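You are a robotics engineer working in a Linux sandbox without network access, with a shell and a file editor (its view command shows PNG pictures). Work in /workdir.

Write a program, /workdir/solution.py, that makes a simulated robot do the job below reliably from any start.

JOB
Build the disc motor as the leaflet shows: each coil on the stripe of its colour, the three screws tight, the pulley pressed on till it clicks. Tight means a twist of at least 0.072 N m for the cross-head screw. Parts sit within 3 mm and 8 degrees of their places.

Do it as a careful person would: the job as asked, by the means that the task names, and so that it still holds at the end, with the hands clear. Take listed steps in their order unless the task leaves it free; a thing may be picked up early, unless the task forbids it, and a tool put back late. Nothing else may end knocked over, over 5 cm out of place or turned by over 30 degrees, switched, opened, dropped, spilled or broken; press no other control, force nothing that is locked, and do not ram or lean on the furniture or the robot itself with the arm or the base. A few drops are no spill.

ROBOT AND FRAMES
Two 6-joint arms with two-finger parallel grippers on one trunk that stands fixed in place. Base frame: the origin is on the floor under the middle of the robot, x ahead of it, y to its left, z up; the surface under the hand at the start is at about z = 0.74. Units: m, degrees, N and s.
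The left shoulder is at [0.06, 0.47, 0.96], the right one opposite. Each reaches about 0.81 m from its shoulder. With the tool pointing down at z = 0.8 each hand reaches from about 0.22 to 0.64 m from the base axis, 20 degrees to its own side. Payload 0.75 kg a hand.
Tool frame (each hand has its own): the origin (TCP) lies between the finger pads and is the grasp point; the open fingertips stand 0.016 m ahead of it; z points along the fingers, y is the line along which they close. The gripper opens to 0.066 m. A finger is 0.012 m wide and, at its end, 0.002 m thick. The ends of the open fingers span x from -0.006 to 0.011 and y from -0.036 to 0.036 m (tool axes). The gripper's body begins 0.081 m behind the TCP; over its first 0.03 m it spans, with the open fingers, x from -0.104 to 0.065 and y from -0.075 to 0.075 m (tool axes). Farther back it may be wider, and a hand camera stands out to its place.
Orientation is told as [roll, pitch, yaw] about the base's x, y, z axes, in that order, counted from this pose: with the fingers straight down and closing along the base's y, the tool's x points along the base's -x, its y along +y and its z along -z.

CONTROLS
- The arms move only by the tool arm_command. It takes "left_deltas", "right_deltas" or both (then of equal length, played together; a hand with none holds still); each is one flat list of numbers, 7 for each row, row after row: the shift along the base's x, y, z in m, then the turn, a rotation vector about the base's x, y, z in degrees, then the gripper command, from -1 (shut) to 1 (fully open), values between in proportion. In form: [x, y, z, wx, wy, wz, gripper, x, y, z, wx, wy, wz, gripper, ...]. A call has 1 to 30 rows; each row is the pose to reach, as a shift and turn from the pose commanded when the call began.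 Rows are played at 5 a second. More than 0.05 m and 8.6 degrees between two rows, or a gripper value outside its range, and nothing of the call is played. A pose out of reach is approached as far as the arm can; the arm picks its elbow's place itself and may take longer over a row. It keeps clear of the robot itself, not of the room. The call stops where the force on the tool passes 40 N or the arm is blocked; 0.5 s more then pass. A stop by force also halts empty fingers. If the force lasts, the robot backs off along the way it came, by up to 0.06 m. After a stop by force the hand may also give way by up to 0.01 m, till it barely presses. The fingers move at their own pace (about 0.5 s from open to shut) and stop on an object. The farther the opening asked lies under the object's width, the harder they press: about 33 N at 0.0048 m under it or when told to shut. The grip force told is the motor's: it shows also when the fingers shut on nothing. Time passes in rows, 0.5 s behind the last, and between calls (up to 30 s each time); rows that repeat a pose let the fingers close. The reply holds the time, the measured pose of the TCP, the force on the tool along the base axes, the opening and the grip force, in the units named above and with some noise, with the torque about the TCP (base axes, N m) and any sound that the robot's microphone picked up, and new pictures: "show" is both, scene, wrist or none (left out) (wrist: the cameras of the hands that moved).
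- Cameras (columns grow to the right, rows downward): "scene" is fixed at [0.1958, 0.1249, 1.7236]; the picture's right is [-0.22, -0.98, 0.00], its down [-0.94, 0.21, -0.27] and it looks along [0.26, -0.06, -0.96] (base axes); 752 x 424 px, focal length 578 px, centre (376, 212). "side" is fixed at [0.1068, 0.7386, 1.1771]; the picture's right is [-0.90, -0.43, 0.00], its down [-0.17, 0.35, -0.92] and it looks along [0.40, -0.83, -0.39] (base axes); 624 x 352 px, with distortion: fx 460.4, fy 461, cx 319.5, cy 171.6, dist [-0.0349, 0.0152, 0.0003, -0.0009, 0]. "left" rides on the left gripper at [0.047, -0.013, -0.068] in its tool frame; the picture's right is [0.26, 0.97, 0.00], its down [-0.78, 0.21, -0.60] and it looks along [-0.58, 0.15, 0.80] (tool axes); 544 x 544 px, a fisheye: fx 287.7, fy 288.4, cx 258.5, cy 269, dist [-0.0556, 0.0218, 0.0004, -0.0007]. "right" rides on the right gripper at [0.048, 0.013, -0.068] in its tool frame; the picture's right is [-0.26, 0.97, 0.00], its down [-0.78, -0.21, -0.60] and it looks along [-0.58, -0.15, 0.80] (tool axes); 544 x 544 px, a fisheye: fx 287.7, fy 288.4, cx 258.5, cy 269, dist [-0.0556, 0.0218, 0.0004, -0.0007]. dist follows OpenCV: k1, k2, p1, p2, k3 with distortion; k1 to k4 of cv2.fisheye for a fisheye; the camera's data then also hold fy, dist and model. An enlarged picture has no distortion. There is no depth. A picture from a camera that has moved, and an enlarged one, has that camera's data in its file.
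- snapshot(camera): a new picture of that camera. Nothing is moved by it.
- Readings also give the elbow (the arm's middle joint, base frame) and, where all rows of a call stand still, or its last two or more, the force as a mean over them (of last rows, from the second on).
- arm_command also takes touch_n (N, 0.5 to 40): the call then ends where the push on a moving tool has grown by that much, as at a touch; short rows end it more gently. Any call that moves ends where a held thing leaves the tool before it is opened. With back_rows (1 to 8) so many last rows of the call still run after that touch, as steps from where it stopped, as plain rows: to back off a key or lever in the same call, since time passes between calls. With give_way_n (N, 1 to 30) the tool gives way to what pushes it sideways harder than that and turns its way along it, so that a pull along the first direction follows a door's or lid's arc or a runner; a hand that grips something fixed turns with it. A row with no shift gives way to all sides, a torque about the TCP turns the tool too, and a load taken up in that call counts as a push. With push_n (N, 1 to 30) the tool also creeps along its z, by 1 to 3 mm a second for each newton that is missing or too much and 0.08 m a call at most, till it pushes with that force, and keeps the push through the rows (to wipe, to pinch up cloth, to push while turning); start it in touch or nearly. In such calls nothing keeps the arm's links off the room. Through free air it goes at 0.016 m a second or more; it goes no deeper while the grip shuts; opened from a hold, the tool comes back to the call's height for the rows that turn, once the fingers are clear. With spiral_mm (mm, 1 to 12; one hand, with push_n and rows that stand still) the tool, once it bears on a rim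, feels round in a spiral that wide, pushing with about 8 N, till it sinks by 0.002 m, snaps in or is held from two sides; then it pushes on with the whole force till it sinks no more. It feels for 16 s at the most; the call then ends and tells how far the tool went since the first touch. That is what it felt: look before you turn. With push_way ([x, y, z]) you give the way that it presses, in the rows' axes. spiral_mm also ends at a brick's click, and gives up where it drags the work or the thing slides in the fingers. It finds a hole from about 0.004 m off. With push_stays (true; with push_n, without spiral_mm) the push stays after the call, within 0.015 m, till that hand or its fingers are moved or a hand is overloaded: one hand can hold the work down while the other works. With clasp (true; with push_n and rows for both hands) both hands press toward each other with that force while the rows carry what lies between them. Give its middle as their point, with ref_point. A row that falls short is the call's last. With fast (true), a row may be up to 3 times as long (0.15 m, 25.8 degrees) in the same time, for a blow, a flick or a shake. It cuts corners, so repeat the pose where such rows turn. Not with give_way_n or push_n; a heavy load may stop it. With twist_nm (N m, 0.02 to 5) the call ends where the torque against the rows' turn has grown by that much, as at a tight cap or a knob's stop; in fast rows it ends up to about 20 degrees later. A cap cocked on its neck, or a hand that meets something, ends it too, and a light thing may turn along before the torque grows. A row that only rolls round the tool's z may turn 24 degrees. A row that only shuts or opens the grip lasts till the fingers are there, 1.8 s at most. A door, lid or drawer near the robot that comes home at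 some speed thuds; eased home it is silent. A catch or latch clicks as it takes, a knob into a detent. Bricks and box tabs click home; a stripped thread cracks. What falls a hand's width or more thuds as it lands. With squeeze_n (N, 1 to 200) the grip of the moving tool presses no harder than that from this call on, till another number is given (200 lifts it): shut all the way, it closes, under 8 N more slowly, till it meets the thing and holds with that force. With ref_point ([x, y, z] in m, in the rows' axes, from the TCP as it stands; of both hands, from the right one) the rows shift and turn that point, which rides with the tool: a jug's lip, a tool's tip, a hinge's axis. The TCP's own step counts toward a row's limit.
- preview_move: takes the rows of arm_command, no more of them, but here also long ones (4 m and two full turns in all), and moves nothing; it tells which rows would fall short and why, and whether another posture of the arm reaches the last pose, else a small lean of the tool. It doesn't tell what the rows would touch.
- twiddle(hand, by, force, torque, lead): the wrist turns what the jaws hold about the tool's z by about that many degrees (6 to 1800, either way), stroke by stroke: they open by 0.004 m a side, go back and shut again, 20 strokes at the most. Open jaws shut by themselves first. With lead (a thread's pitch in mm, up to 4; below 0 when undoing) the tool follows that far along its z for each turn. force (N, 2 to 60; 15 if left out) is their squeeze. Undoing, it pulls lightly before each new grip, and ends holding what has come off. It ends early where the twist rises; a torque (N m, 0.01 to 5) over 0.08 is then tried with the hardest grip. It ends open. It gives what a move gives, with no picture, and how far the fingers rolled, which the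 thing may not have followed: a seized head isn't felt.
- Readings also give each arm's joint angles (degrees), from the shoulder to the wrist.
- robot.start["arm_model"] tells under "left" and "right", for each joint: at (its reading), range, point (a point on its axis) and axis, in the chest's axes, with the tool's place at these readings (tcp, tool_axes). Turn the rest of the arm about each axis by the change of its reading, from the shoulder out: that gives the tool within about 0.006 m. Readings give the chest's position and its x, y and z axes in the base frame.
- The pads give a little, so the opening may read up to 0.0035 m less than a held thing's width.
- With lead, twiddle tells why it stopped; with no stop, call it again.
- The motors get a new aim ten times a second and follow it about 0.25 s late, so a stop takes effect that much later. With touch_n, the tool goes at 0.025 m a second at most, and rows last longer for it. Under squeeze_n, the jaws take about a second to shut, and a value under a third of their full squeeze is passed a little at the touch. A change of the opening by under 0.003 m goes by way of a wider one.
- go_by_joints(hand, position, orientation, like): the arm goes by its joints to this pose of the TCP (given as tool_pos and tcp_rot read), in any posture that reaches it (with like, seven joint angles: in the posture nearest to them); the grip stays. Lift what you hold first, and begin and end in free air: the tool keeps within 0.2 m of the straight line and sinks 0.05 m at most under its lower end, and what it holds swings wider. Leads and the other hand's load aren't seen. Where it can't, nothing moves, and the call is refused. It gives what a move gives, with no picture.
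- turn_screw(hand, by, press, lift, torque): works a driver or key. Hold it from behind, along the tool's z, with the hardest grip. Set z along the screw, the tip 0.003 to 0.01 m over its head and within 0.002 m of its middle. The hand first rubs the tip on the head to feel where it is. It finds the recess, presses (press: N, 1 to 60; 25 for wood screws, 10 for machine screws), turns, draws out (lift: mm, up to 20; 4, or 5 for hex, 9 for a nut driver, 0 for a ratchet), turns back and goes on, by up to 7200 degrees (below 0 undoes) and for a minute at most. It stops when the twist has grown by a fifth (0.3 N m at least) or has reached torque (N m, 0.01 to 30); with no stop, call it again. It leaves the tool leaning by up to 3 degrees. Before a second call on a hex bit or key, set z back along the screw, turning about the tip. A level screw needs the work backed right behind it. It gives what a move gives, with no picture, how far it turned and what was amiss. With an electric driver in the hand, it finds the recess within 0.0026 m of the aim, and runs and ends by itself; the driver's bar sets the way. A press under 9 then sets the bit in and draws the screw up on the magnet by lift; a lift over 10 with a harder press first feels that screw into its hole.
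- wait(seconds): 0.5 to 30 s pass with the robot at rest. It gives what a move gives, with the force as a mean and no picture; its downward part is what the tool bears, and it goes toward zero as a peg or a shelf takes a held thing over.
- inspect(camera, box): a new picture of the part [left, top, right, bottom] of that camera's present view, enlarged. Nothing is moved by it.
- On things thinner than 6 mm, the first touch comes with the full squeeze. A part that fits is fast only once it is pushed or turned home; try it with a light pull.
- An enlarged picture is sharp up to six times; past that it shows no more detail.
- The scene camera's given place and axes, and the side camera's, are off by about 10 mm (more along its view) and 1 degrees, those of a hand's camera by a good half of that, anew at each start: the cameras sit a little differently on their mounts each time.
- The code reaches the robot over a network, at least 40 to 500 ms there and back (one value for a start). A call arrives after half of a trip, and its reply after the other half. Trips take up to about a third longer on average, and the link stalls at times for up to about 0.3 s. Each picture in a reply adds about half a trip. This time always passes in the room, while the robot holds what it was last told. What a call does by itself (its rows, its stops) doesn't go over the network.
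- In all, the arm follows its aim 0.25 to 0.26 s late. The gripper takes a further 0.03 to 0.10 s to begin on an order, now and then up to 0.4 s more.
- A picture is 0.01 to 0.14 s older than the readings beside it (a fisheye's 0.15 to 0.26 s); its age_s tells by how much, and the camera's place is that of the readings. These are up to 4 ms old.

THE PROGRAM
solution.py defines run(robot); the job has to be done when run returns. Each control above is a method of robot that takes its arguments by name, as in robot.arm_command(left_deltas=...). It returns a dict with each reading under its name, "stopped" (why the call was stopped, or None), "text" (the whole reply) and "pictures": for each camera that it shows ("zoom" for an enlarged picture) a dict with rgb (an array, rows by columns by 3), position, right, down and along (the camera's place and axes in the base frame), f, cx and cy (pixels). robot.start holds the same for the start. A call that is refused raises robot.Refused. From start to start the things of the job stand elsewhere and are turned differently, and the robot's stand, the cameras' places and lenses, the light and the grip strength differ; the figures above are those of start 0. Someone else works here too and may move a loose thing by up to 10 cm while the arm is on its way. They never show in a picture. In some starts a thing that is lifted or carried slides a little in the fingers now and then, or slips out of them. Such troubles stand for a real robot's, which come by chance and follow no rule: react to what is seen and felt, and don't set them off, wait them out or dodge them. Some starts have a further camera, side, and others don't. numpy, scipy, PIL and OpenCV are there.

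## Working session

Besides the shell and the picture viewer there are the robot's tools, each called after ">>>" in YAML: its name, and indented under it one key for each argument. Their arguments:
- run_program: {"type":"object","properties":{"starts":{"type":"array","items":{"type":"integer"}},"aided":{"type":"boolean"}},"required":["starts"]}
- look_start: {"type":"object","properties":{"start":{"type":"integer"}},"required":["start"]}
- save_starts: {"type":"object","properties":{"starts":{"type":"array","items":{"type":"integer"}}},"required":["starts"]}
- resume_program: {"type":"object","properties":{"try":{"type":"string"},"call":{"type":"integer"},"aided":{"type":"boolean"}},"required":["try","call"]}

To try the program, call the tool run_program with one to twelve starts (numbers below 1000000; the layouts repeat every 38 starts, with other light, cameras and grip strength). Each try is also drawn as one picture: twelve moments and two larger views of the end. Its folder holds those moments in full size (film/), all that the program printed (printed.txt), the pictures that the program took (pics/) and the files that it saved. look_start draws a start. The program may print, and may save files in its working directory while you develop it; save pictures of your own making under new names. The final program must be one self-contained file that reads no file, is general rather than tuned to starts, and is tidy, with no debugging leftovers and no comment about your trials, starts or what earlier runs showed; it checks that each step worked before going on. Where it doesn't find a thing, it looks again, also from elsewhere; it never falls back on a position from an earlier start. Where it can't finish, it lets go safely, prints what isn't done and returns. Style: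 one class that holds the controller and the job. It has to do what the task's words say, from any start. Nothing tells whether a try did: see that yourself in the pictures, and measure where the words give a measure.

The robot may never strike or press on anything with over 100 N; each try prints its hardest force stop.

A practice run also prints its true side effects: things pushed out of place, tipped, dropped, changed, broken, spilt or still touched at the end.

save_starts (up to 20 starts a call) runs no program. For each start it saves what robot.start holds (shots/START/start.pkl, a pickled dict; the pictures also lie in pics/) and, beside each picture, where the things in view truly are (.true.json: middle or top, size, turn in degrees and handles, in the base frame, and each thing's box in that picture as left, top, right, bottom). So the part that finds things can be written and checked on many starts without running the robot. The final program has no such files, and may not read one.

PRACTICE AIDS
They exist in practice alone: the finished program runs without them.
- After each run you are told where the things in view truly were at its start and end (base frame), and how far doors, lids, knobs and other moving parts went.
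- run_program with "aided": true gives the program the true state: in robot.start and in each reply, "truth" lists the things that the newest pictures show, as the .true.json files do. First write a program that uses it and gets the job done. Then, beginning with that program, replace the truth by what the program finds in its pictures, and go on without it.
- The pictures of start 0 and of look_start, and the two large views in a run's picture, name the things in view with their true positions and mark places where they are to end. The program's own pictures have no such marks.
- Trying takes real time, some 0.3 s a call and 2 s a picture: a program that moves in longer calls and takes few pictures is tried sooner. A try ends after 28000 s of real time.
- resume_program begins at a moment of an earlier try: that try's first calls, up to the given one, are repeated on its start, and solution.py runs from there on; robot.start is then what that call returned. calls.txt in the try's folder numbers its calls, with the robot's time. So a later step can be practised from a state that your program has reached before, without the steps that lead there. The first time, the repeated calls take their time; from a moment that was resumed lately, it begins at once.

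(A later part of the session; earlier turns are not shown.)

```bash
cd /workdir && cat lib.py; cat v/q4.py; cat v/x7.py
```

```text
import os
os.environ.setdefault('OMP_NUM_THREADS','1'); os.environ.setdefault('OPENBLAS_NUM_THREADS','1')
import glob,json,pickle,sys,time
_s=''.join(open(_f).read() for _f in sorted(glob.glob('/workdir/src/[a-y]_*.py'))); open('/workdir/v/all.py','w').write(_s); exec(compile(_s,'/workdir/v/all.py','exec'))
np.set_printoptions(precision=2,suppress=True,linewidth=170)
def load(path,white=(100,105,108)):
    path=path[:-4] if path.endswith('.png') else path
    c=json.load(open(path+'.json')); c['rgb']=cv2.imread(path+'.png')[...,::-1]
    v=make_view(c,np.array(white,float)); v.raw=c['rgb']; return v
def draw(v,shape,at,img=None,sc=1,gamma=1):
    if img is None: img=cv2.resize(((getattr(v,'raw',v.rgb)[...,::-1]/255.)**gamma*255).astype('u1'),None,fx=sc,fy=sc,interpolation=cv2.INTER_CUBIC)
    t=trace(shape,at,v,3,1500)
    if t:
      for p,s in zip(t.pixels,pulls(t,at,1.)[0].max(1)):
        cv2.circle(img,tuple((((p+.5)*sc-.5)*16).astype(int)),10,(0,255,0) if s>0.3 else (255,0,255),-1,cv2.LINE_AA,4)
    return img
def crop(v,shape,at,size=300,half=None,gamma=.7,centre=None):
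    p=project(v,apply(at,shape.ends[:,0])); c=(p.max(0)+p.min(0))/2 if centre is None else project(v,centre); h=half or max(20,(p.max(0)-p.min(0)).max()*.7)
    sc=size/2/h; M=np.array([[sc,0,size/2-c[0]*sc],[0,sc,size/2-c[1]*sc]])
    img=cv2.warpAffine(((getattr(v,'raw',v.rgb)[...,::-1]/255.)**gamma*255).astype('u1'),M,(size,size),flags=cv2.INTER_CUBIC)
    t=trace(shape,at,v,3,500)
    if t:
      for q,s in zip(t.pixels,pulls(t,at,1.)[0].max(1)):
        cv2.circle(img,tuple(((M@np.r_[q,1])*16).astype(int)),9,(0,255,0) if s>0.3 else (255,0,255),-1,cv2.LINE_AA,4)
    return img
def tile(ims,cols,path='/workdir/v/a.png',labels=None):
    ims=[i.copy() for i in ims]
    for i,l in zip(ims,labels or []): cv2.putText(i,str(l),(3,14),0,.45,(0,255,255),1,cv2.LINE_AA)
    ims+=[np.zeros_like(ims[0])]*(-len(ims)%cols)
    cv2.imwrite(path,np.vstack([np.hstack(ims[i:i+cols]) for i in range(0,len(ims),cols)]))
DEG=np.array([1,1,1,57.296,57.296,57.296])
def bundle(build,p,fixed,groups,searches=(8,5,3,3),firm=firmness(20,10),wd=0.3):
    """groups: list of [views, pose]; fits the dimensions p"""
    names=[k for k in p if k not in fixed]; p=dict(p); n=len(names); poses=[g[1] for g in groups]
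    for srch in searches:
        s=build(p); poses=[fit(s,a,g[0],firm,(srch,),600,g[1]).at for a,g in zip(poses,groups)]
        D=[(build({**p,k:p[k]+0.01}).ends-s.ends)/0.01 for k in names]
        N=n+6*len(groups); x=np.zeros(N); T=[]
        for i,(g,a) in enumerate(zip(groups,poses)):
            for v in g[0]:
                t=trace(s,a,v,srch,600)
                if not t: continue
                S=slopes(t,a); J=np.zeros((len(S),N)); J[:,n+6*i:n+6*i+6]=S
                for j,d in enumerate(D): J[:,j]=(((d[t.edge,0]*(1-t.share[:,None])+d[t.edge,1]*t.share[:,None])@a[:3,:3].T)*S[:,:3]).sum(1)
                T.append((t,J))
        for sp in np.geomspace(srch/2,0.8,8):
            H=np.zeros((N,N)); H[:n,:n]=np.eye(n)*wd; H[n:,n:]=np.kron(np.eye(len(groups)),firm); g=-H@x
            for t,J in T:
                m=t.found-(J@x)[:,None]; pu=t.strength*np.exp(-.5*(m/sp)**2); to=pu.sum(1); W=J.T/(to+.15)/sp**2
                H+=W*to@J; g+=W@(pu*m).sum(1)
            x+=np.linalg.solve(H,g)
        for j,k in enumerate(names): p[k]+=x[j]
        poses=[nudge(a,x[n+6*i:n+6*i+6]) for i,a in enumerate(poses)]
    sd=np.sqrt(np.diag(np.linalg.inv(H)))
    print(' '.join(f'{k}={p[k]:.2f}({sd[j]:.2f})' for j,k in enumerate(names)))
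    return p,poses

ALLKINDS={k.name:k for k in KIT}
class Unpick(pickle.Unpickler):
    def persistent_load(self,p): return ALLKINDS[p[1]] if p[0]=='kind' else cv2.imdecode(np.frombuffer(p[1],'u1'),1).astype(np.float32)
def state(run,n):
    run=sorted(glob.glob('/workdir/runs/'+run+'*'),key=len)[0]; d=MotorBuilder.__new__(MotorBuilder); vars(d).update(Unpick(open(run+'/state_%d.pkl'%n,'rb')).load()); [vars(o).update({k:v for k,v in vars(w).items() if k not in ('thing','fast','cross','bitten','turned','run') or k not in vars(o)}) for o,w in zip(sum(d.steps,[]),sum(leaflet_steps(d.stripes),[]))]; d.driver=d.things[0]; vars(d).setdefault('holder',make_slot('the holder', DRIVER, DRIVER.homes[0], 43, 12, mouth=holder_shape())); d.note=lambda *a:print(*[round(float(x),2) if isinstance(x,(float,np.floating)) else x for x in a]); return d
def getrun(run,only=None):
    run=sorted(glob.glob('/workdir/runs/'+run+'*'),key=len)[0]; L=Record(**Unpick(open(run+'/log.pkl','rb')).load()); L.dir=run
    files=[f for f in sorted(glob.glob(run+'/pics/*.png'),key=lambda f:int(f.split('/')[-1].split('_')[0])) if '/000_' not in f]
    L.views=[]
    for s,f in zip(L.shots,files[len(files)-len(L.shots):]):
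        if only and s['n'] not in only: continue
        v=Record(**s); v.raw=cv2.imread(f)[...,::-1]; v.rgb=cv2.GaussianBlur(v.raw.astype(np.float32),(0,0),.8); v.file=f
        v.arm=[a for a in L.arms if a.hand==s['hand']][0]; L.views.append(v)
    return L
def truth(start):
    T=[]
    for f in sorted(glob.glob(f'/workdir/shots/{start}/pics/*.true.json')):
        J=json.load(open(f))
        for t in (J if isinstance(J,list) else J.get('things',[])):
            if not any(t['name']==u['name'] and t['centre']==u['centre'] for u in T): T.append(t)
    return T
def base_of(start):
    T=truth(start)
    for key,d in (('board',(-30,0)),('plate',(41,-190)),('screwdriver',(-115,-239))):
        for t in T:
            if key in t['name']: return np.array([t['centre'][0]*1000-d[0],t['centre'][1]*1000-d[1],749])
def plot(series,size=(330,260),title=''):
    im=np.full((size[1],size[0],3),255,'u1'); A=np.concatenate([np.c_[x,y] for x,y in series]); lo,hi=A.min(0),A.max(0); hi=np.maximum(hi,lo+1e-6)
    f=lambda p:((p-lo)/(hi-lo)*(size[0]-50,-(size[1]-45))+(40,size[1]-20))
    for (x,y),c in zip(series,[(200,0,0),(0,0,200),(0,140,0),(0,140,200),(140,0,140),(0,0,0)]*9):
        P=f(np.c_[x,y]).astype(np.int32); cv2.polylines(im,[P],False,c,1,cv2.LINE_AA); [cv2.circle(im,tuple(map(int,p)),2,c,-1) for p in P]
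    for t,p in (('%.2f'%lo[0],(35,size[1]-4)),('%.2f'%hi[0],(size[0]-45,size[1]-4)),('%.2f'%lo[1],(0,size[1]-20)),('%.2f'%hi[1],(0,30)),(title,(60,14))): cv2.putText(im,t,p,0,.4,(0,0,0),1,cv2.LINE_AA)
    return im
KINDS=(('red coil', COILS[RED]), ('yellow coil', COILS[YELLOW]), ('blue coil', COILS[BLUE]), ('bearing', BEARING), ('sleeve', SLEEVE),('pulley', PULLEY), ('head screw', SCREW), ('rotor', ROTOR), ('plate', PLATE))
def true_parts(start):
    b=base_of(start); out=[]
    for t in truth(start):
        k=next((k for key,k in KINDS if key in t['name']),None)
        if k: out.append(Record(kind=k,c=np.array(t['centre'])*1000-b,yaw=t['yaw'],tilt=t['tilt']))
    return out
SET=(1,5,8,9,13,14,16,19,21,22)
exec(open('/workdir/lib.py').read())
run=sys.argv[1]; ns=[int(a) for a in sys.argv[2:]]
L=getrun(run,ns)
ims=[cv2.resize(((v.raw[...,::-1]/255.)**.7*255).astype('u1'),(380,380)) for v in L.views]
tile(ims,4,labels=[v.n for v in L.views])
import glob,re,collections
for run in sorted(glob.glob('/workdir/runs/035_start*')):
    out=[]; cur=None
    for l in open(run+'/notes.txt'):
        w=l.split()
        if len(w)<3: continue
        if w[2]=='PLAN': cur=[(w[3][:2] if w[4]=='coil' else w[3][:5])+('L' if ' left ' in l else ''),0]; out.append(cur)
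        if w[2]=='over' and cur: cur[1]+=1
    print(run[-2:],' '.join('%s:%d'%tuple(c) for c in out))
```

```bash
cd /workdir && sed -n 468,625p runs/037_start49/notes.txt | cut -c1-170
```

```text
585 t952  head 0.68 120 [5.44 0.35 0.45] [ 2.32  0.36 -1.77]
585 t952 CHECKPOINT 
585 t952 PLAN screw left 12.03 [123.  44.   1.] tilt 0 w 9.2 [-43. -11.  35.   1.  15.  -2.] [-45. -20.  41. -28.  23.  35.] the screw at 0 degrees
590 t970 examine 2 screw left 0.67 156 [ 1.83 -0.96  0.31] [ 0. -0.  1.]
590 t970 examine 0.8 screw left 0.69 159 [ 1.51 -0.74  0.42] [-0.  0.  1.]
590 t970 examine 3.0 screw left 0.7 159 [ 0.72 -0.27  0.68] [-0.  0.  1.]
592 t974      settle [-0.7   0.6  -3.42] [0.39 0.   0.07] [-0.    2.41  0.  ] [1. 1. 1.]
593 t975      settle [ 0.15 -0.12  2.72] [0.39 0.   0.56] [-0.    0.21  0.04] [1. 1. 1.]
594 t977      settle [ 0.42 -0.36  2.  ] [0.27 0.   0.44] [-0.    0.02 -0.  ] [1.   1.15 1.3 ]
595 t978      settle [-1.25  1.07 -1.24] [0.49 0.   1.3 ] [0.   0.87 0.89] [1.  1.3 1. ]
595 t978  at grip [-0.21  0.42 -0.73] [ 0.48  0.43 -0.55]
596 t979  gap 7.7 9.2 33.2
597 t981  gap 7.7 9.2
598 t981  hold 0.63 92 [-2.34  0.17  2.84  1.33 -0.96 -3.34]
601 t986  hold 0.69 92 [-0.35  0.12  0.03 -0.32 -0.42 -0.82]
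602 t986  work 0.63 0.64 460 [ 0.35 -0.01  0.53  0.02 -0.01  0.11]
602 t986  lug 0.71 99 [ 0.25 -0.27 -0.12]
603 t988      settle [ 1.01 -2.51 -4.8 ] [1.12 0.   3.41] [0.93 0.98 1.07] [1. 1. 1.]
604 t989      settle [ 0.63 -1.19  2.22] [0.43 0.   0.86] [-1.05 -0.    2.4 ] [1. 1. 1.]
605 t990      settle [-1.03  0.98 -2.51] [0.18 0.   0.95] [0.   0.   0.83] [1.9 1.  1. ]
606 t992      settle [-1.07 -1.14 -1.61] [1.57 0.   0.39] [0.14 0.78 1.02] [1. 1. 1.]
607 t993      settle [-1.73 -0.77 -1.13] [1.75 0.   0.43] [ 2.31 -0.    4.74] [1.9 1.  1. ]
608 t994      settle [1.76 0.49 1.48] [1.58 0.   0.57] [ 0.36 -0.   -0.13] [1. 1. 1.]
608 t994  over [-0.97 -0.91  1.9 ] [0.26 0.31 0.15]
609 t995    dip [-1.17 -1.49  0.13] [ 1.1 -2.4  0.2]
610 t996    dip [-1.07 -2.    0.05] [-6.4  5.9  1.4]
610 t996  bias [-0.52  0.58  0.33]
612 t998  hold 0.68 96 [ 0.46  0.08 -0.3  -1.03  0.59 -0.66]
613 t998  work 0.63 0.54 440 [0.16 0.51 0.41 0.25 0.36 0.3 ]
613 t998  lug 0.62 79 [ 1.25 -0.21 -0.5 ]
615 t1002      settle [ 2.39 -3.17  3.52] [0.67 0.   3.24] [1.34 0.64 0.71] [1. 1. 1.]
616 t1003      settle [ 0.85 -0.31  1.39] [0.36 0.   0.54] [-1.38 -0.   -0.36] [1. 1. 1.]
617 t1004      settle [ 0.77  0.74 -0.  ] [1.07 0.   0.23] [0.22 0.   0.  ] [1.9 1.  1.3]
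618 t1005      settle [ 0.84  0.81 -0.  ] [1.17 0.   0.21] [1.89 0.   0.  ] [2.8 1.  1. ]
619 t1006      settle [-0.54 -0.52  0.  ] [0.75 0.   0.03] [ 1.82 -0.    0.  ] [1. 1. 1.]
619 t1006  over [ 0.48 -0.87  5.09] [-0.38 -0.16 -0.  ]
620 t1008    dip [-0.55 -0.15  2.5 ] [-4.2  3.6  1.4]
621 t1009    dip [-0.92 -0.03  0.41] [-4.6  3.4  1.9]
621 t1009  bias [-1.44  1.44  0.88]
623 t1011  hold 0.67 97 [ 0.09 -0.05  0.28  0.29  0.27  0.25]
624 t1011  work 0.62 0.43 456 [-0.44  0.59 -0.03  0.56  0.98  0.11]
624 t1011  work 0.62 0.44 455 [-0.53  0.68 -0.03  0.55  0.93  0.16]
624 t1011  lug 0.67 94 [-0.6   0.64  0.27]
625 t1013      settle [-2.66 -0.71 -2.31] [2.34 0.   0.89] [ 1.49  0.   -0.11] [1. 1. 1.]
626 t1014      settle [ 0.39  1.45 -1.35] [1.32 0.   0.52] [ 1.58 -0.    1.67] [1.  1.  1.3]
627 t1016      settle [ 0.4  -0.39 -1.02] [0.21 0.   0.76] [0.   1.22 3.07] [1. 1. 1.]
628 t1017      settle [-1.11 -0.03 -1.3 ] [0.78 0.   0.5 ] [-0.08  0.    0.2 ] [1. 1. 1.]
629 t1018      settle [-0.79 -0.76  0.  ] [1.09 0.   0.11] [ 1.75 -0.    0.  ] [1.9 1.  1.3]
630 t1019      settle [-0.44  0.41 -3.15] [0.23 0.   0.12] [-0.    0.08  0.  ] [1. 1. 1.]
630 t1019  over [ 0.25 -0.94  5.27] [ 1.09  0.18 -0.86]
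631 t1020    dip [-0.98 -0.5  -0.08] [-4.9  4.7 -0.5]
632 t1022    dip [-0.4  -0.66 -0.13] [ 5.3 -5.8 -1.3]
632 t1022  bias [-1.68  1.92  1.1 ]
634 t1023  hold 0.69 97 [-0.07 -0.03 -0.53  0.16 -0.45  0.37]
635 t1023  work 0.62 0.54 461 [-0.18  0.07  0.05  0.44  0.56  0.15]
635 t1023  lug 0.64 91 [-0.18  0.14  0.02]
636 t1025      settle [ 0.57  0.9  -4.27] [1.05 0.   0.55] [0.92 1.33 3.93] [1. 1. 1.]
637 t1026      settle [-1.58  0.06 -1.99] [1.04 0.   0.76] [ 0.88 -0.    0.27] [1. 1. 1.]
637 t1026  over [ 0.97 -0.27  4.43] [1.38 0.39 0.4 ]
638 t1028    dip [ 1.79 -0.93 -0.12] [-2.7  3.1 -0.4]
639 t1029    dip [ 3.25 -2.23  0.11] [ 9.  -8.4  1. ]
639 t1029  bias [-2.2   2.45  1.47]
641 t1030  hold 0.72 97 [-0.11  0.01 -0.01  0.39  0.65  0.25]
642 t1030  work 0.61 0.65 415 [ 0.17 -0.19  0.66 -0.24 -0.06  0.15]
642 t1030  lug 0.39 44 [ 0.02 -0.14 -0.03]
644 t1034      settle [ 1.42  1.35 -0.  ] [1.96 0.   0.19] [ 1.83  0.   -0.  ] [1. 1. 1.]
645 t1035      settle [-0.51 -1.1   0.74] [1.15 0.   0.3 ] [ 0.33 -0.    3.24] [1. 1. 1.]
646 t1036      settle [-1.12  0.25 -3.32] [0.58 0.   0.32] [ 1.23  0.61 -2.09] [1.9 1.  1. ]
646 t1036  over [ 0.57 -0.96  6.04] [ 0.06 -0.03 -0.36]
647 t1038    dip [ 0.18  0.23 -0.83] [-8.8  7.   0.5]
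648 t1039    dip [ 0.64 -0.82 -1.25] [-3.   2.   0.1]
648 t1039  bias [-1.42  1.56  1.01]
650 t1041  hold 0.68 95 [ 0.28 -0.2  -0.91 -1.57 -2.89 -0.38]
651 t1041  work 0.63 0.65 403 [ 0.19 -0.06  0.47 -0.23 -0.09  0.29]
651 t1041  lug 0.26 29 [-0.09 -0.21 -0.  ]
652 t1043  over [ 0.54 -1.02  5.35] [-0.11 -0.18 -0.17]
653 t1044    dip [ 1.5  -2.19 -0.96] [ 10.  -10.3   0.2]
654 t1046    dip [ 2.11 -2.98 -0.86] [-3.1  4.6  1.1]
654 t1046  bias [-1.21  1.32  0.8 ]
656 t1047  hold 0.72 93 [-0.48  0.23  1.02  0.53  3.32 -0.01]
657 t1047  work 0.6 0.6 403 [ 0.17  0.3   0.9  -0.34 -0.02  0.04]
657 t1047  lug 0.27 34 [ 0.48 -0.24 -0.14]
659 t1051      settle [-0.69 -0.67  0.  ] [0.96 0.   0.21] [ 0.85 -0.    0.  ] [1. 1. 1.]
660 t1052      settle [-0.36  0.34 -2.59] [0.23 0.   0.2 ] [-0.   0.2  0. ] [1. 1. 1.]
660 t1052  over [ 0.96 -0.72  6.31] [-0.11 -0.22  0.03]
661 t1053    dip [ 0.1  -0.09 -0.99] [ 4.2 -4.4 -2.4]
662 t1054    dip [-0.12 -0.25 -1.07] [ 3.2 -2.7  0.1]
662 t1054  bias [-0.61  0.68  0.45]
664 t1056  hold 0.7 95 [-0.75  0.28  0.32 -0.61 -5.91  0.81]
665 t1056  work 0.65 0.67 435 [ 0.14 -0.16  0.42 -0.16 -0.06  0.16]
665 t1056  lug 0.55 68 [ 0.63 -0.68 -0.31]
667 t1060      settle [-0.45 -1.01 -2.05] [1.04 0.   0.81] [-0.26  0.69  1.75] [1. 1. 1.]
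668 t1061      settle [-1.47 -0.73 -2.57] [1.54 0.   0.27] [ 1.1   2.04 -0.  ] [1.9 1.  1. ]
668 t1061  over [ 0.74 -0.68  2.89] [ 0.31 -0.14 -0.26]
669 t1062    dip [ 0.33 -0.66  0.17] [ 6.3 -5.6 -0.3]
670 t1064    dip [ 0.26 -0.75  0.07] [-9.5  7.6  0. ]
670 t1064  bias [-1.35  1.49  0.8 ]
672 t1065  hold 0.68 93 [ 0.94 -0.32 -0.58  0.39  5.96 -0.33]
673 t1065  work 0.63 0.64 426 [ 0.23  0.17  0.55 -0.02 -0.02  0.17]
673 t1065  lug 0.42 52 [ 0.67 -0.79 -0.48]
675 t1069      settle [ 0.05 -0.05 -2.22] [0.27 0.   0.5 ] [-0.    1.51  3.  ] [1. 1. 1.]
676 t1070      settle [-1.17  0.25 -1.7 ] [0.61 0.   0.66] [3.36 0.   0.76] [1. 1. 1.]
676 t1070  over [ 0.22 -0.05  1.65] [ 0.32 -0.22  0.26]
677 t1072    dip [-0.06 -0.58 -0.34] [-8.4  8.8  0.4]
678 t1073    dip [ 2.   -2.4   0.02] [ 2.8 -3.9  0.5]
678 t1073  bias [-1.39  1.49  1.11]
680 t1074  hold 0.68 101 [ 0.4   0.25 -0.73 -1.72 -3.63 -0.5 ]
681 t1074  work 0.61 0.56 398 [-0.03  0.67  0.55  0.33  0.52 -0.1 ]
681 t1074  lug 0.39 45 [ 1.1   0.02 -0.45]
683 t1078      settle [-0.03 -0.82  1.  ] [0.62 0.   0.38] [-0.27  0.    6.7 ] [1. 1. 1.]
684 t1079      settle [-2.01  1.45 -4.39] [0.31 0.   1.61] [-0.24 -0.    0.55] [1.9 1.  1. ]
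684 t1079  over [ 1.47 -1.18  6.24] [-0.15 -0.11 -0.44]
685 t1081    dip [ 0.63 -0.1   0.02] [-9.6  9.  -0.8]
686 t1082    dip [ 1.81 -0.47  1.63] [-5.7  5.   1.4]
686 t1082  bias [-3.88  4.36  2.38]
688 t1083  hold 0.67 94 [-1.91  0.56  3.2   0.43  2.75 -0.24]
689 t1083  work 0.62 0.57 486 [ 0.61  0.16  0.66  0.25 -0.03 -0.  ]
689 t1083  lug 0.63 121 [ 0.36 -0.38 -0.19]
691 t1087      settle [-0.89 -0.19 -2.52] [0.74 0.   0.22] [0.84 3.53 0.  ] [1. 1. 1.]
692 t1088      settle [-1.45  0.03  1.4 ] [0.97 0.   1.3 ] [ 0.81  0.15 -1.18] [1. 1. 1.]
693 t1090      settle [-1.9   0.72 -3.13] [0.77 0.   1.24] [-0.35  0.   -0.03] [1.   1.15 1.3 ]
694 t1091      settle [-1.27 -0.36  0.74] [1.13 0.   0.76] [2.63 0.1  0.59] [1.9 1.  1.6]
695 t1092      settle [0.54 1.18 1.24] [1.23 0.   0.72] [0.11 3.68 4.5 ] [1.   1.15 1.  ]
696 t1093      settle [ 0.27 -0.88 -2.86] [0.45 0.   1.36] [ 1.59  0.83 -0.02] [1.9 1.  1. ]
696 t1093  over [-1.13 -0.34  2.24] [ 0.71 -0.01  0.13]
697 t1094    dip [-4.57  2.21 -5.24] [-0.1  0.7 -1.7]
698 t1096    low [-2.16  0.15  7.18] [-5.6  4.5  0.8]
699 t1096  hold 0.67 78 [ 0.96 -0.53 -1.53 -0.41  1.17  0.06]
699 t1096  in 7.49 3.91 2.56
704 t1102  lug 0.62 304 [-0.28  0.17 -0.1 ]
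704 t1102  head 0.23 92 [17.27  0.28  1.91] [ 0.7  -0.05  0.37]
704 t1102  lug 0.63 306 [-0.27  0.14 -0.12]
704 t1102  head 0.28 91 [15.26  0.51  1.18] [ 0.7  -0.08  0.35]
704 t1102 CHECKPOINT 
710 t1114  work 0.68 0.72 487 [ 1.17 -0.18 -0.78  0.38 -0.02 -0.01]
711 t1114  lug 0.69 207 [ 0.36 -0.04 -0.28]
711 t1114  head 0.13 134 [6.78 0.21 0.44] [ 1.54 -0.22 -1.06]
711 t1114  lug 0.68 208 [ 0.36 -0.04 -0.28]
711 t1114  head 0.13 134 [6.8  0.23 0.39] [ 1.53 -0.22 -1.06]
717 t1128 found screw [-88.  18.   3.] [ 0.2  -0.21  0.96]
717 t1128 CHECKPOINT 
717 t1128 PLAN screw right 8.67 [-88.  18.   3.] tilt 16 w 9.2 [ 59. -19.  39. -22.  81. 117.] [ 42. -32.  55.  -5.  40.  -8.] the screw at 0 degrees
720 t1151 examine 2 screw right 0.24 87 [1.7  0.47 0.02] [ 0.2  -0.64  0.74]
720 t1151 examine 0.8 screw right 0.38 138 [2.17 1.02 6.67] [-0.11  0.41  0.91]
720 t1151 examine 3.0 screw right 0.25 142 [3.28 1.15 8.17] [-0.4   0.87  0.3 ]
720 t1151 CHECKPOINT 
727 t1169 found screw [-75. -19.   5.] [-0.35  0.49  0.8 ]
727 t1169 CHECKPOINT 
727 t1169 PLAN screw right 11.79 [-75. -19.   5.] tilt 37 w 9.2 [ 52. -37.  73. -13.  45. -58.] [ 38. -34.  63.  25.  31. -50.] the screw at 0 degrees
730 t1198 examine 2 screw right 0.3 45 [2.3  0.33 3.39] [-0.43  0.45  0.78]
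730 t1198 examine 0.8 screw right 0.32 160 [-9.45 -1.42  2.81] [-0.21  0.03  0.98]
730 t1198 examine 3.0 screw right 0.26 166 [-3.47 -1.32  4.16] [0. 0. 1.]
730 t1198 CHECKPOINT 
736 t1209 found screw [-88.  18.   3.] [ 0.17 -0.13  0.98]
736 t1209 CHECKPOINT 
736 t1209 PLAN screw right 8.95 [-88.  18.   3.] tilt 12 w 9.2 [ 60. -19.  38. -27.  82. 114.] [ 42. -32.  55.  -5.  40.  -8.] the screw at 0 degrees
739 t1235 examine 2 screw right 0.26 101 [1.02 2.55 1.42] [ 0.19 -0.56  0.8 ]
739 t1235 examine 0.8 screw right 0.32 155 [0.89 3.04 4.24] [-0.09  0.21  0.97]
```

```bash
cd /workdir && python3 v/q4.py 037_start49 601 612 623 634 641 656 672 680 688 699 704 711
```

```text
(no output)
```

View /workdir/v/a.png

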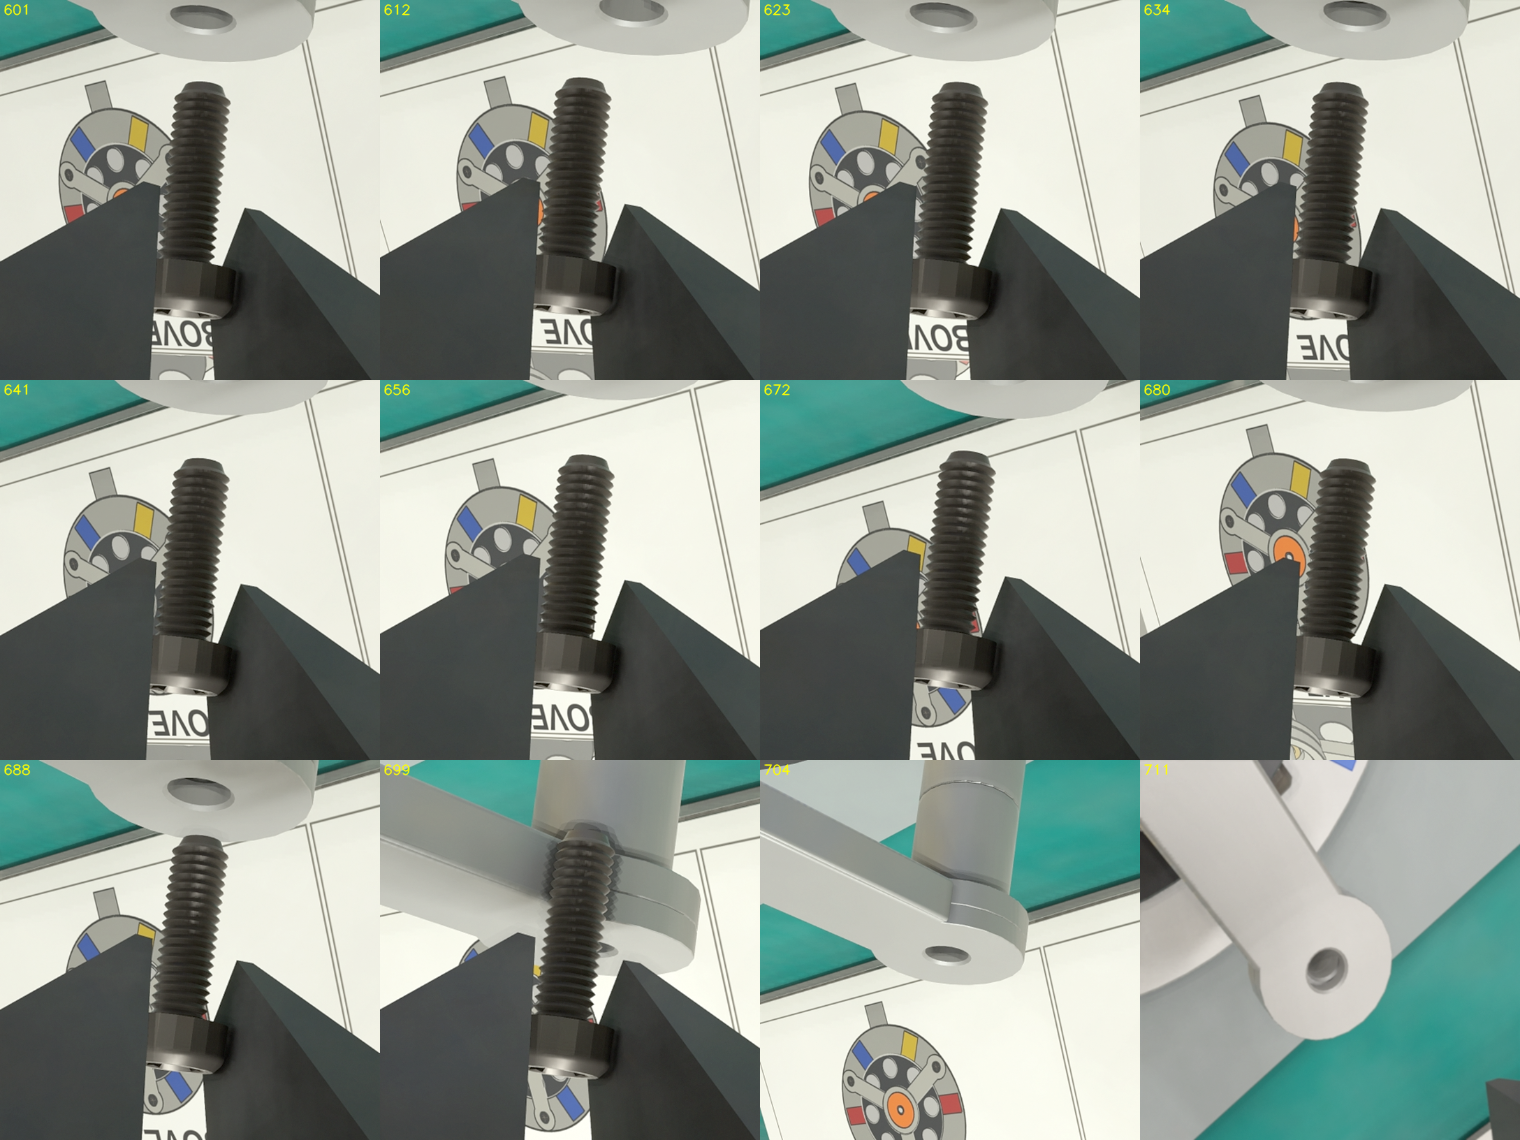

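```bash
cd /workdir && cat > v/y2.py <<'E'
import glob,re,sys,numpy as np
np.set_printoptions(precision=1,suppress=True,linewidth=200)
def vec(l): return [np.array([float(x) for x in m.split()]) for m in re.findall(r'\[([^\]]*)\]',l)]
for run in sorted(glob.glob('/workdir/runs/03[57]_start*')):
    cur=None; out=[]
    for l in open(run+'/notes.txt'):
        w=l.split()
        if len(w)<3: continue
        if w[2]=='PLAN':
            cur=None
            if w[3]=='screw' and 'degrees' in l:
                v=vec(l); cur=dict(n=w[0],hand=w[4][0],cost=float(w[5]),q=v[2],pecks=[],slot=w[-2],bias=np.zeros(3),hold=None); out.append(cur)
        if cur is None: continue
        if w[2]=='hold' and cur['hold'] is None: cur['hold']=vec(l)[0]
        if w[2]=='over': cur['pecks'].append(dict(bias=cur['bias'],dips=[]))
        if w[2]=='dip': cur['pecks'][-1]['dips'].append(vec(l)[0])
        if w[2]=='bias': cur['bias']=vec(l)[0]
        if w[2]=='in': cur['pecks'][-1]['in']=[float(x) for x in w[3:6]]
    for c in out:
        if not c['pecks']: continue
        print(run[-12:],c['n'],c['hand'],c['slot'],c['cost'],c['q'].astype(int),len(c['pecks']), c['pecks'][-1].get('in'),c['hold'][:3])
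        if len(c['pecks'])>1:
            for p in c['pecks']: print('      bias',p['bias'],'dips',*p['dips'],p.get('in',''))
E
python3 v/y2.py | cut -c1-150
```

```text
/035_start38 419 r 240 0.0 [ 42 -38  61   1  66  -2] 2 [9.14, 0.86, 2.3] [-0.5  0.1  0.3]
      bias [0. 0. 0.] dips [ 0.1 -0.4  0.5] [ 0.1 -0.2  0.4] 
      bias [-0.2 -0.1  0.5] dips [ 0.5  0.5 -1.8] [-0.3 -0.2 -3.8] [9.14, 0.86, 2.3]
/035_start38 452 r 120 1.09 [ 50 -33  51  -1  55   7] 1 [9.11, 0.59, 0.46] [-1.   0.7  0.3]
/035_start38 478 r 0 2.1 [ 39 -30  46   4  52  -6] 1 [7.43, 0.83, 1.0] [-0.6 -0.6  0.5]
/035_start39 398 r 240 0.02 [ 34 -48  78  -4  61   1] 1 [8.58, 0.58, 2.77] [-0.4 -0.2 -0.5]
/035_start39 421 r 120 0.25 [ 43 -42  67   0  56 -22] 1 [7.88, 0.94, 2.01] [-0.7  0.1  0.2]
/035_start39 443 r 0 0.68 [ 32 -37  59   0  54 -18] 1 [7.17, 0.76, 1.68] [ 0.2  0.6 -0. ]
/035_start40 335 r 240 0.0 [ 32 -48  78  -1  61  -3] 1 [9.82, 0.92, 2.01] [-0.1 -0.5 -1.4]
/035_start40 358 r 120 0.08 [ 42 -36  56  -1  71  37] 2 [10.01, 0.61, 1.32] [-0.7 -0.  -0.9]
      bias [0. 0. 0.] dips [-0.6 -0.3  0.1] [-0.8 -0.7 -1.6] 
      bias [ 0.1  0.3 -0.7] dips [-0.1  0.1 -1.4] [ 0.  -0.2 -3.3] [10.01, 0.61, 1.32]
/035_start40 390 r 0 0.85 [ 32 -34  53  -2  62  -3] 1 [6.69, 0.33, 1.95] [ 0.6 -0.2 -1.8]
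/035_start43 513 r 240 0.03 [ 34 -37  57  -1  68  32] 1 [8.39, 0.71, 1.66] [-0.4  0.2 -0.5]
/035_start43 536 r 120 1.04 [ 43 -33  51  -1  55  -4] 1 [9.34, 0.14, 1.31] [-0.3  0.3  0.1]
/035_start43 559 r 0 2.42 [ 34 -30  49  -4  45   3] 1 [7.67, 0.37, 1.78] [-0.3 -0.3 -0. ]
/035_start47 319 l 120 0.14 [-45 -36  55   0  66   7] 1 [7.93, 0.97, 2.37] [ 0.3  0.1 -0.1]
/035_start47 342 r 240 0.8 [ 49 -35  55   3  53   1] 1 [7.37, 0.47, 2.5] [ 0.7  0.3 -0.6]
/035_start47 363 r 0 4.92 [ 46 -23  38   3  38  -2] 7 [8.22, 0.75, 3.75] [ 0.3  0.5 -0.5]
      bias [0. 0. 0.] dips [-0.1 -0.2 -1. ] [ 0.2 -0.8 -2.2] 
      bias [ 0.9  0.7 -1.1] dips [-0.4 -1.2 -1.5] [-0.1 -1.  -1.7] 
      bias [ 1.7  1.2 -1.8] dips [-0.9 -1.4  0.3] [-1.2 -1.5 -2.1] 
      bias [ 2.3  1.6 -2.5] dips [1.  0.7 2.1] [1.4 1.2 1.9] 
      bias [ 0.9  0.6 -1. ] dips [ 0.1 -1.1 -2.2] [ 0.2 -0.7  0.2] 
      bias [ 0.6  0.4 -0.6] dips [-0.6 -0.4 -0.4] [-1.3  0.  -0.4] 
      bias [ 0.5  0.3 -0.6] dips [-1.3 -0.   1.1] [-0.2 -1.5 -3.4] [8.22, 0.75, 3.75]
/035_start64 344 r 240 0.0 [ 43 -38  60  -2  67  -2] 4 [7.77, 0.47, 3.72] [-0.6  0.1 -0.5]
      bias [0. 0. 0.] dips [ 1.   0.2 -1.3] [ 0.3 -0.8 -4.2] [6.75, 4.68, 11.93]
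      bias [0. 0. 0.] dips [ 0.7 -0.3  1.3] [ 0.4 -0.4  1.3] 
      bias [-0.4 -0.3  1.1] dips [-0.5  0.2 -2. ] [-1.  -0.1 -4.6] [7.5, 3.65, 13.35]
      bias [-0.4 -0.3  1.1] dips [ 0.1 -0.4 -3.3] [7.77, 0.47, 3.72]
/035_start64 402 r 120 0.97 [ 51 -32  50  -4  56   7] 1 [7.23, 0.5, 0.36] [ 0.1  0.1 -0.5]
/035_start64 422 r 0 1.62 [ 40 -32  53   1  43  -7] 1 [8.22, 0.66, 0.78] [ 0.5  0.3 -0.2]
/035_start66 373 r 240 0.01 [ 40 -38  60   3  68  12] 1 [8.79, 1.25, 2.75] [-2.1  0.2 -0.2]
/035_start66 396 r 120 1.28 [ 49 -32  50   2  57   6] 2 [8.85, 0.5, 2.72] [-0.2 -0.3 -0.1]
      bias [0. 0. 0.] dips [-0.7 -0.5 -2.3] [-0.7 -0.7 -2.4] 
      bias [ 0.6  0.4 -1.1] dips [-0.3 -0.9 -2.5] [8.85, 0.5, 2.72]
/035_start66 448 r 0 1.75 [ 40 -32  52  -3  45  15] 2 [8.54, 1.38, 2.29] [-0.7 -0.2  0.3]
      bias [0. 0. 0.] dips [-0.3 -0.5 -2.3] [-0.  -0.4 -2.2] 
      bias [ 0.9  0.3 -1. ] dips [-1.4 -0.6 -2.5] [8.54, 1.38, 2.29]
/035_start68 380 r 240 0.23 [ 44 -35  53   3  66  -4] 1 [8.64, 0.32, 2.43] [-0.4  0.1  0.3]
/035_start68 404 l 120 0.76 [-49 -32  49   2  62  -7] 1 [8.56, 0.66, 1.46] [-0.8 -0.2  0.2]
/035_start68 432 r 0 3.19 [ 41 -28  46   5  42  -8] 1 [8.69, 0.54, 0.51] [-1.2 -0.6  0.5]
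/035_start69 360 r 240 0.69 [ 50 -34  53  -3  55   7] 1 [9.26, 0.83, 1.45] [-0.1 -0.  -0.1]
/035_start69 382 l 120 1.93 [-44 -46  79   0  34   4] 1 [9.1, 0.62, 2.41] [0.  0.4 0.3]
/035_start69 406 r 0 5.21 [ 47 -22  36  -3  40   4] 3 [8.57, 0.41, 0.25] [ 0.2 -0.2  0.2]
      bias [0. 0. 0.] dips [-1.3 -0.5 -0.6] [-0.6 -0.4 -1. ] 
      bias [ 0.2  0.2 -0.3] dips [-1.4  0.4 -1.2] [-0.5 -0.  -1.6] 
      bias [ 0.8  0.7 -0.9] dips [-0.3 -1.2 -1.8] [-0.2 -1.4 -3. ] [8.57, 0.41, 0.25]
/035_start70 352 r 240 0.69 [ 49 -36  58 -15  70 -68] 1 [9.81, 0.51, 0.6] [ 0.1  0.2 -1.3]
/035_start70 376 r 120 0.93 [ 51 -34  52  -2  53   6] 1 [8.98, 1.1, 0.36] [-0.5 -0.1  0.3]
/035_start70 397 r 0 1.99 [ 40 -34  56   3  40  -8] 1 [8.29, 0.54, 2.32] [0.6 0.1 0.8]
037_start124 357 r 240 0.0 [ 33 -49  80  -1  57   4] 1 [6.74, 1.16, 3.21] [-0.  -0.4  0.2]
037_start124 380 r 120 0.34 [ 43 -40  64  -1  59  -1] 1 [8.75, 1.86, 3.18] [ 0.2 -0.1  0.5]
037_start124 404 r 0 2.75 [ 33 -44  75  -3  32   5] 1 [8.59, 0.68, 1.96] [-0.1 -0.1 -0.2]
037_start143 411 r 240 0.0 [ 29 -41  66   1  65   0] 1 [7.8, 0.91, 3.12] [-1.1 -0.4  0.4]
037_start143 437 r 120 0.28 [ 39 -36  56  -1  59  11] 1 [8.4, 0.22, 2.2] [-0.   0.   0.4]
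037_start143 459 r 0 2.24 [ 29 -36  59   2  41   0] 1 [9.14, 0.38, 0.99] [-0.2 -0.4  1. ]
/037_start41 721 r 240 0.0 [ 38 -43  70   0  64  -7] 1 [7.84, 0.83, 3.1] [-0.3  0.  -0.4]
/037_start41 745 r 120 0.27 [ 47 -36  57  -1  59   3] 1 [8.52, 1.53, 2.65] [-0.8  0.6  0.5]
/037_start41 771 r 0 1.28 [ 37 -32  49  -2  57   9] 1 [7.3, 0.88, 1.13] [-0.7 -0.   0.1]
/037_start42 401 r 240 0.01 [ 42 -37  58  -1  69 -18] 1 [7.86, 1.08, 2.13] [-0.3 -0.2  0.1]
/037_start42 422 r 120 1.14 [ 50 -31  49  -3  58   6] 1 [7.34, 1.31, 1.62] [-0.6  0.4 -0.3]
/037_start42 446 r 0 2.92 [ 39 -34  59   4  36 -10] 1 [6.41, 0.72, 0.97] [-0.  -0.1 -0.3]
/037_start44 390 r 240 0.0 [ 33 -48  78  -2  60   0] 1 [7.46, 0.23, 1.8] [-0.2 -0.3 -0.3]
/037_start44 414 r 0 3.12 [ 30 -44  77  14  29 -31] 1 [8.88, 0.7, 0.46] [ 0.1 -0.7 -0.1]
/037_start44 437 r 120 3.78 [ 43 -43  69  -1  54  -5] 1 [7.64, 1.21, 0.73] [-1.2  0.1  0.8]
/037_start45 382 r 240 0.0 [ 31 -48  77   1  62   1] 1 [7.64, 0.34, 1.77] [ 0.6 -0.2 -0.5]
/037_start45 407 r 120 0.27 [ 42 -42  68  -1  56  13] 1 [6.12, 1.9, 0.51] [-0.3 -0.1 -0.6]
/037_start45 432 r 0 2.17 [ 31 -40  66   1  46   1] 1 [8.22, 0.37, 1.17] [-0.2 -0.4  0.3]
/037_start46 444 r 240 0.0 [ 43 -38  60  -1  66  -4] 1 [8.4, 0.21, 0.48] [-0.2 -0.8 -0.2]
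/037_start46 467 r 120 0.84 [ 51 -32  50  -3  55   5] 1 [7.72, 0.91, 0.19] [-0.5  0.   0. ]
/037_start46 489 r 0 1.88 [ 40 -29  46   1  52  -8] 1 [5.25, 1.05, 0.25] [0.3 0.1 0. ]
/037_start49 530 r 240 0.1 [ 44 -38  61  -7  66 -34] 1 [7.33, 0.83, 0.86] [-0.9  0.6  1.1]
/037_start49 558 r 120 1.34 [ 51 -32  52  -5  53 -13] 1 [8.27, 0.71, 0.95] [-0.1  0.4 -0.5]
/037_start49 585 l 0 12.03 [-45 -20  41 -28  23  35] 11 [7.49, 3.91, 2.56] [-2.3  0.2  2.8]
      bias [0. 0. 0.] dips [-1.2 -1.5  0.1] [-1.1 -2.   0.1] 
      bias [-0.5  0.6  0.3] dips [-0.6 -0.1  2.5] [-0.9 -0.   0.4] 
      bias [-1.4  1.4  0.9] dips [-1.  -0.5 -0.1] [-0.4 -0.7 -0.1] 
      bias [-1.7  1.9  1.1] dips [ 1.8 -0.9 -0.1] [ 3.2 -2.2  0.1] 
      bias [-2.2  2.5  1.5] dips [ 0.2  0.2 -0.8] [ 0.6 -0.8 -1.2] 
      bias [-1.4  1.6  1. ] dips [ 1.5 -2.2 -1. ] [ 2.1 -3.  -0.9] 
      bias [-1.2  1.3  0.8] dips [ 0.1 -0.1 -1. ] [-0.1 -0.2 -1.1] 
      bias [-0.6  0.7  0.5] dips [ 0.3 -0.7  0.2] [ 0.3 -0.8  0.1] 
      bias [-1.4  1.5  0.8] dips [-0.1 -0.6 -0.3] [ 2.  -2.4  0. ] 
      bias [-1.4  1.5  1.1] dips [ 0.6 -0.1  0. ] [ 1.8 -0.5  1.6] 
      bias [-3.9  4.4  2.4] dips [-4.6  2.2 -5.2] [7.49, 3.91, 2.56]
/037_start50 432 r 240 0.02 [ 42 -37  58  -1  70 -32] 1 [7.59, 0.32, 1.68] [ 0.9 -0.2 -0.3]
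/037_start50 458 r 120 1.13 [ 50 -31  48  -2  60   6] 1 [8.19, 0.77, 1.73] [0.4 0.2 0.7]
/037_start50 481 l 0 8.01 [-50 -19  35   7  29  -8] 3 [8.16, 0.72, 0.86] [-1.4  0.  -0.5]
      bias [0. 0. 0.] dips [ 0.1 -0.7 -0.7] [ 0.1 -0.8 -0.7] 
      bias [ 0.1 -0.1 -0.1] dips [ 0.7  0.3 -0.7] [ 1.2  0.3 -2.1] 
      bias [ 1.3 -1.  -1.1] dips [ 0.1  0.7 -1.3] [ 0.   0.9 -2.7] [8.16, 0.72, 0.86]
/037_start51 446 r 240 0.02 [ 42 -37  58   0  71 -32] 1 [7.99, 0.72, 1.5] [-0.8  0.1  0.1]
/037_start51 468 r 120 1.04 [ 50 -31  48  -2  60   7] 1 [7.25, 0.16, 1.84] [-1.2 -0.1  1. ]
/037_start51 494 r 0 2.19 [ 38 -31  50   4  48  -7] 1 [8.45, 1.37, 0.04] [-0.8 -0.6  0.1]
/037_start52 417 r 240 0.01 [ 41 -37  58   2  70 -17] 1 [8.68, 0.54, 2.08] [ 0.1 -0.3 -0.4]
/037_start52 444 r 120 1.28 [ 49 -32  49   1  59   7] 2 [7.89, 1.27, 0.39] [-0.5 -0.3  0.7]
      bias [0. 0. 0.] dips [-0.5 -0.7  0.2] [-0.3 -1.  -1.3] 
      bias [ 0.3  0.2 -0.5] dips [ 0.7 -0.1 -2.5] [-0.1 -0.5 -4.4] [7.89, 1.27, 0.39]
/037_start52 479 l 0 8.32 [-49 -18  34   7  30  -7] 6 [5.16, 1.71, 0.25] [-0.4  0.2 -0.4]
      bias [0. 0. 0.] dips [ 0.8 -0.1  1.7] [ 1.2 -0.3 -0.1] 
      bias [-0.3  0.2  0.2] dips [ 0.2 -0.3 -0.9] [ 0.4 -0.1 -0.9] 
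      bias [ 0. -0. -0.] dips [-0.1  0.4 -0.6] [ 0.2  0.7 -0.6] 
      bias [ 0.1 -0.1 -0.1] dips [ 0.6  0.1 -0.7] [ 0.5 -0.3 -0.9] 
      bias [ 0.5 -0.4 -0.4] dips [-0.2 -0.  -0.3] [-0.1 -0.1 -0.5] 
      bias [ 0.4 -0.3 -0.3] dips [ 0.9 -1.3 -4.7] [5.16, 1.71, 0.25]
/037_start53 404 r 240 0.01 [ 41 -38  60   4  68   1] 1 [9.11, 1.15, 2.96] [0.2 0.2 0.1]
/037_start53 430 r 120 1.12 [ 49 -33  50   2  57  10] 1 [6.99, 0.79, 0.48] [ 0.1  0.3 -1. ]
/037_start53 456 r 0 1.86 [ 40 -33  53  -3  45  19] 1 [8.7, 1.05, 1.54] [ 0.9 -0.5 -1.2]
```

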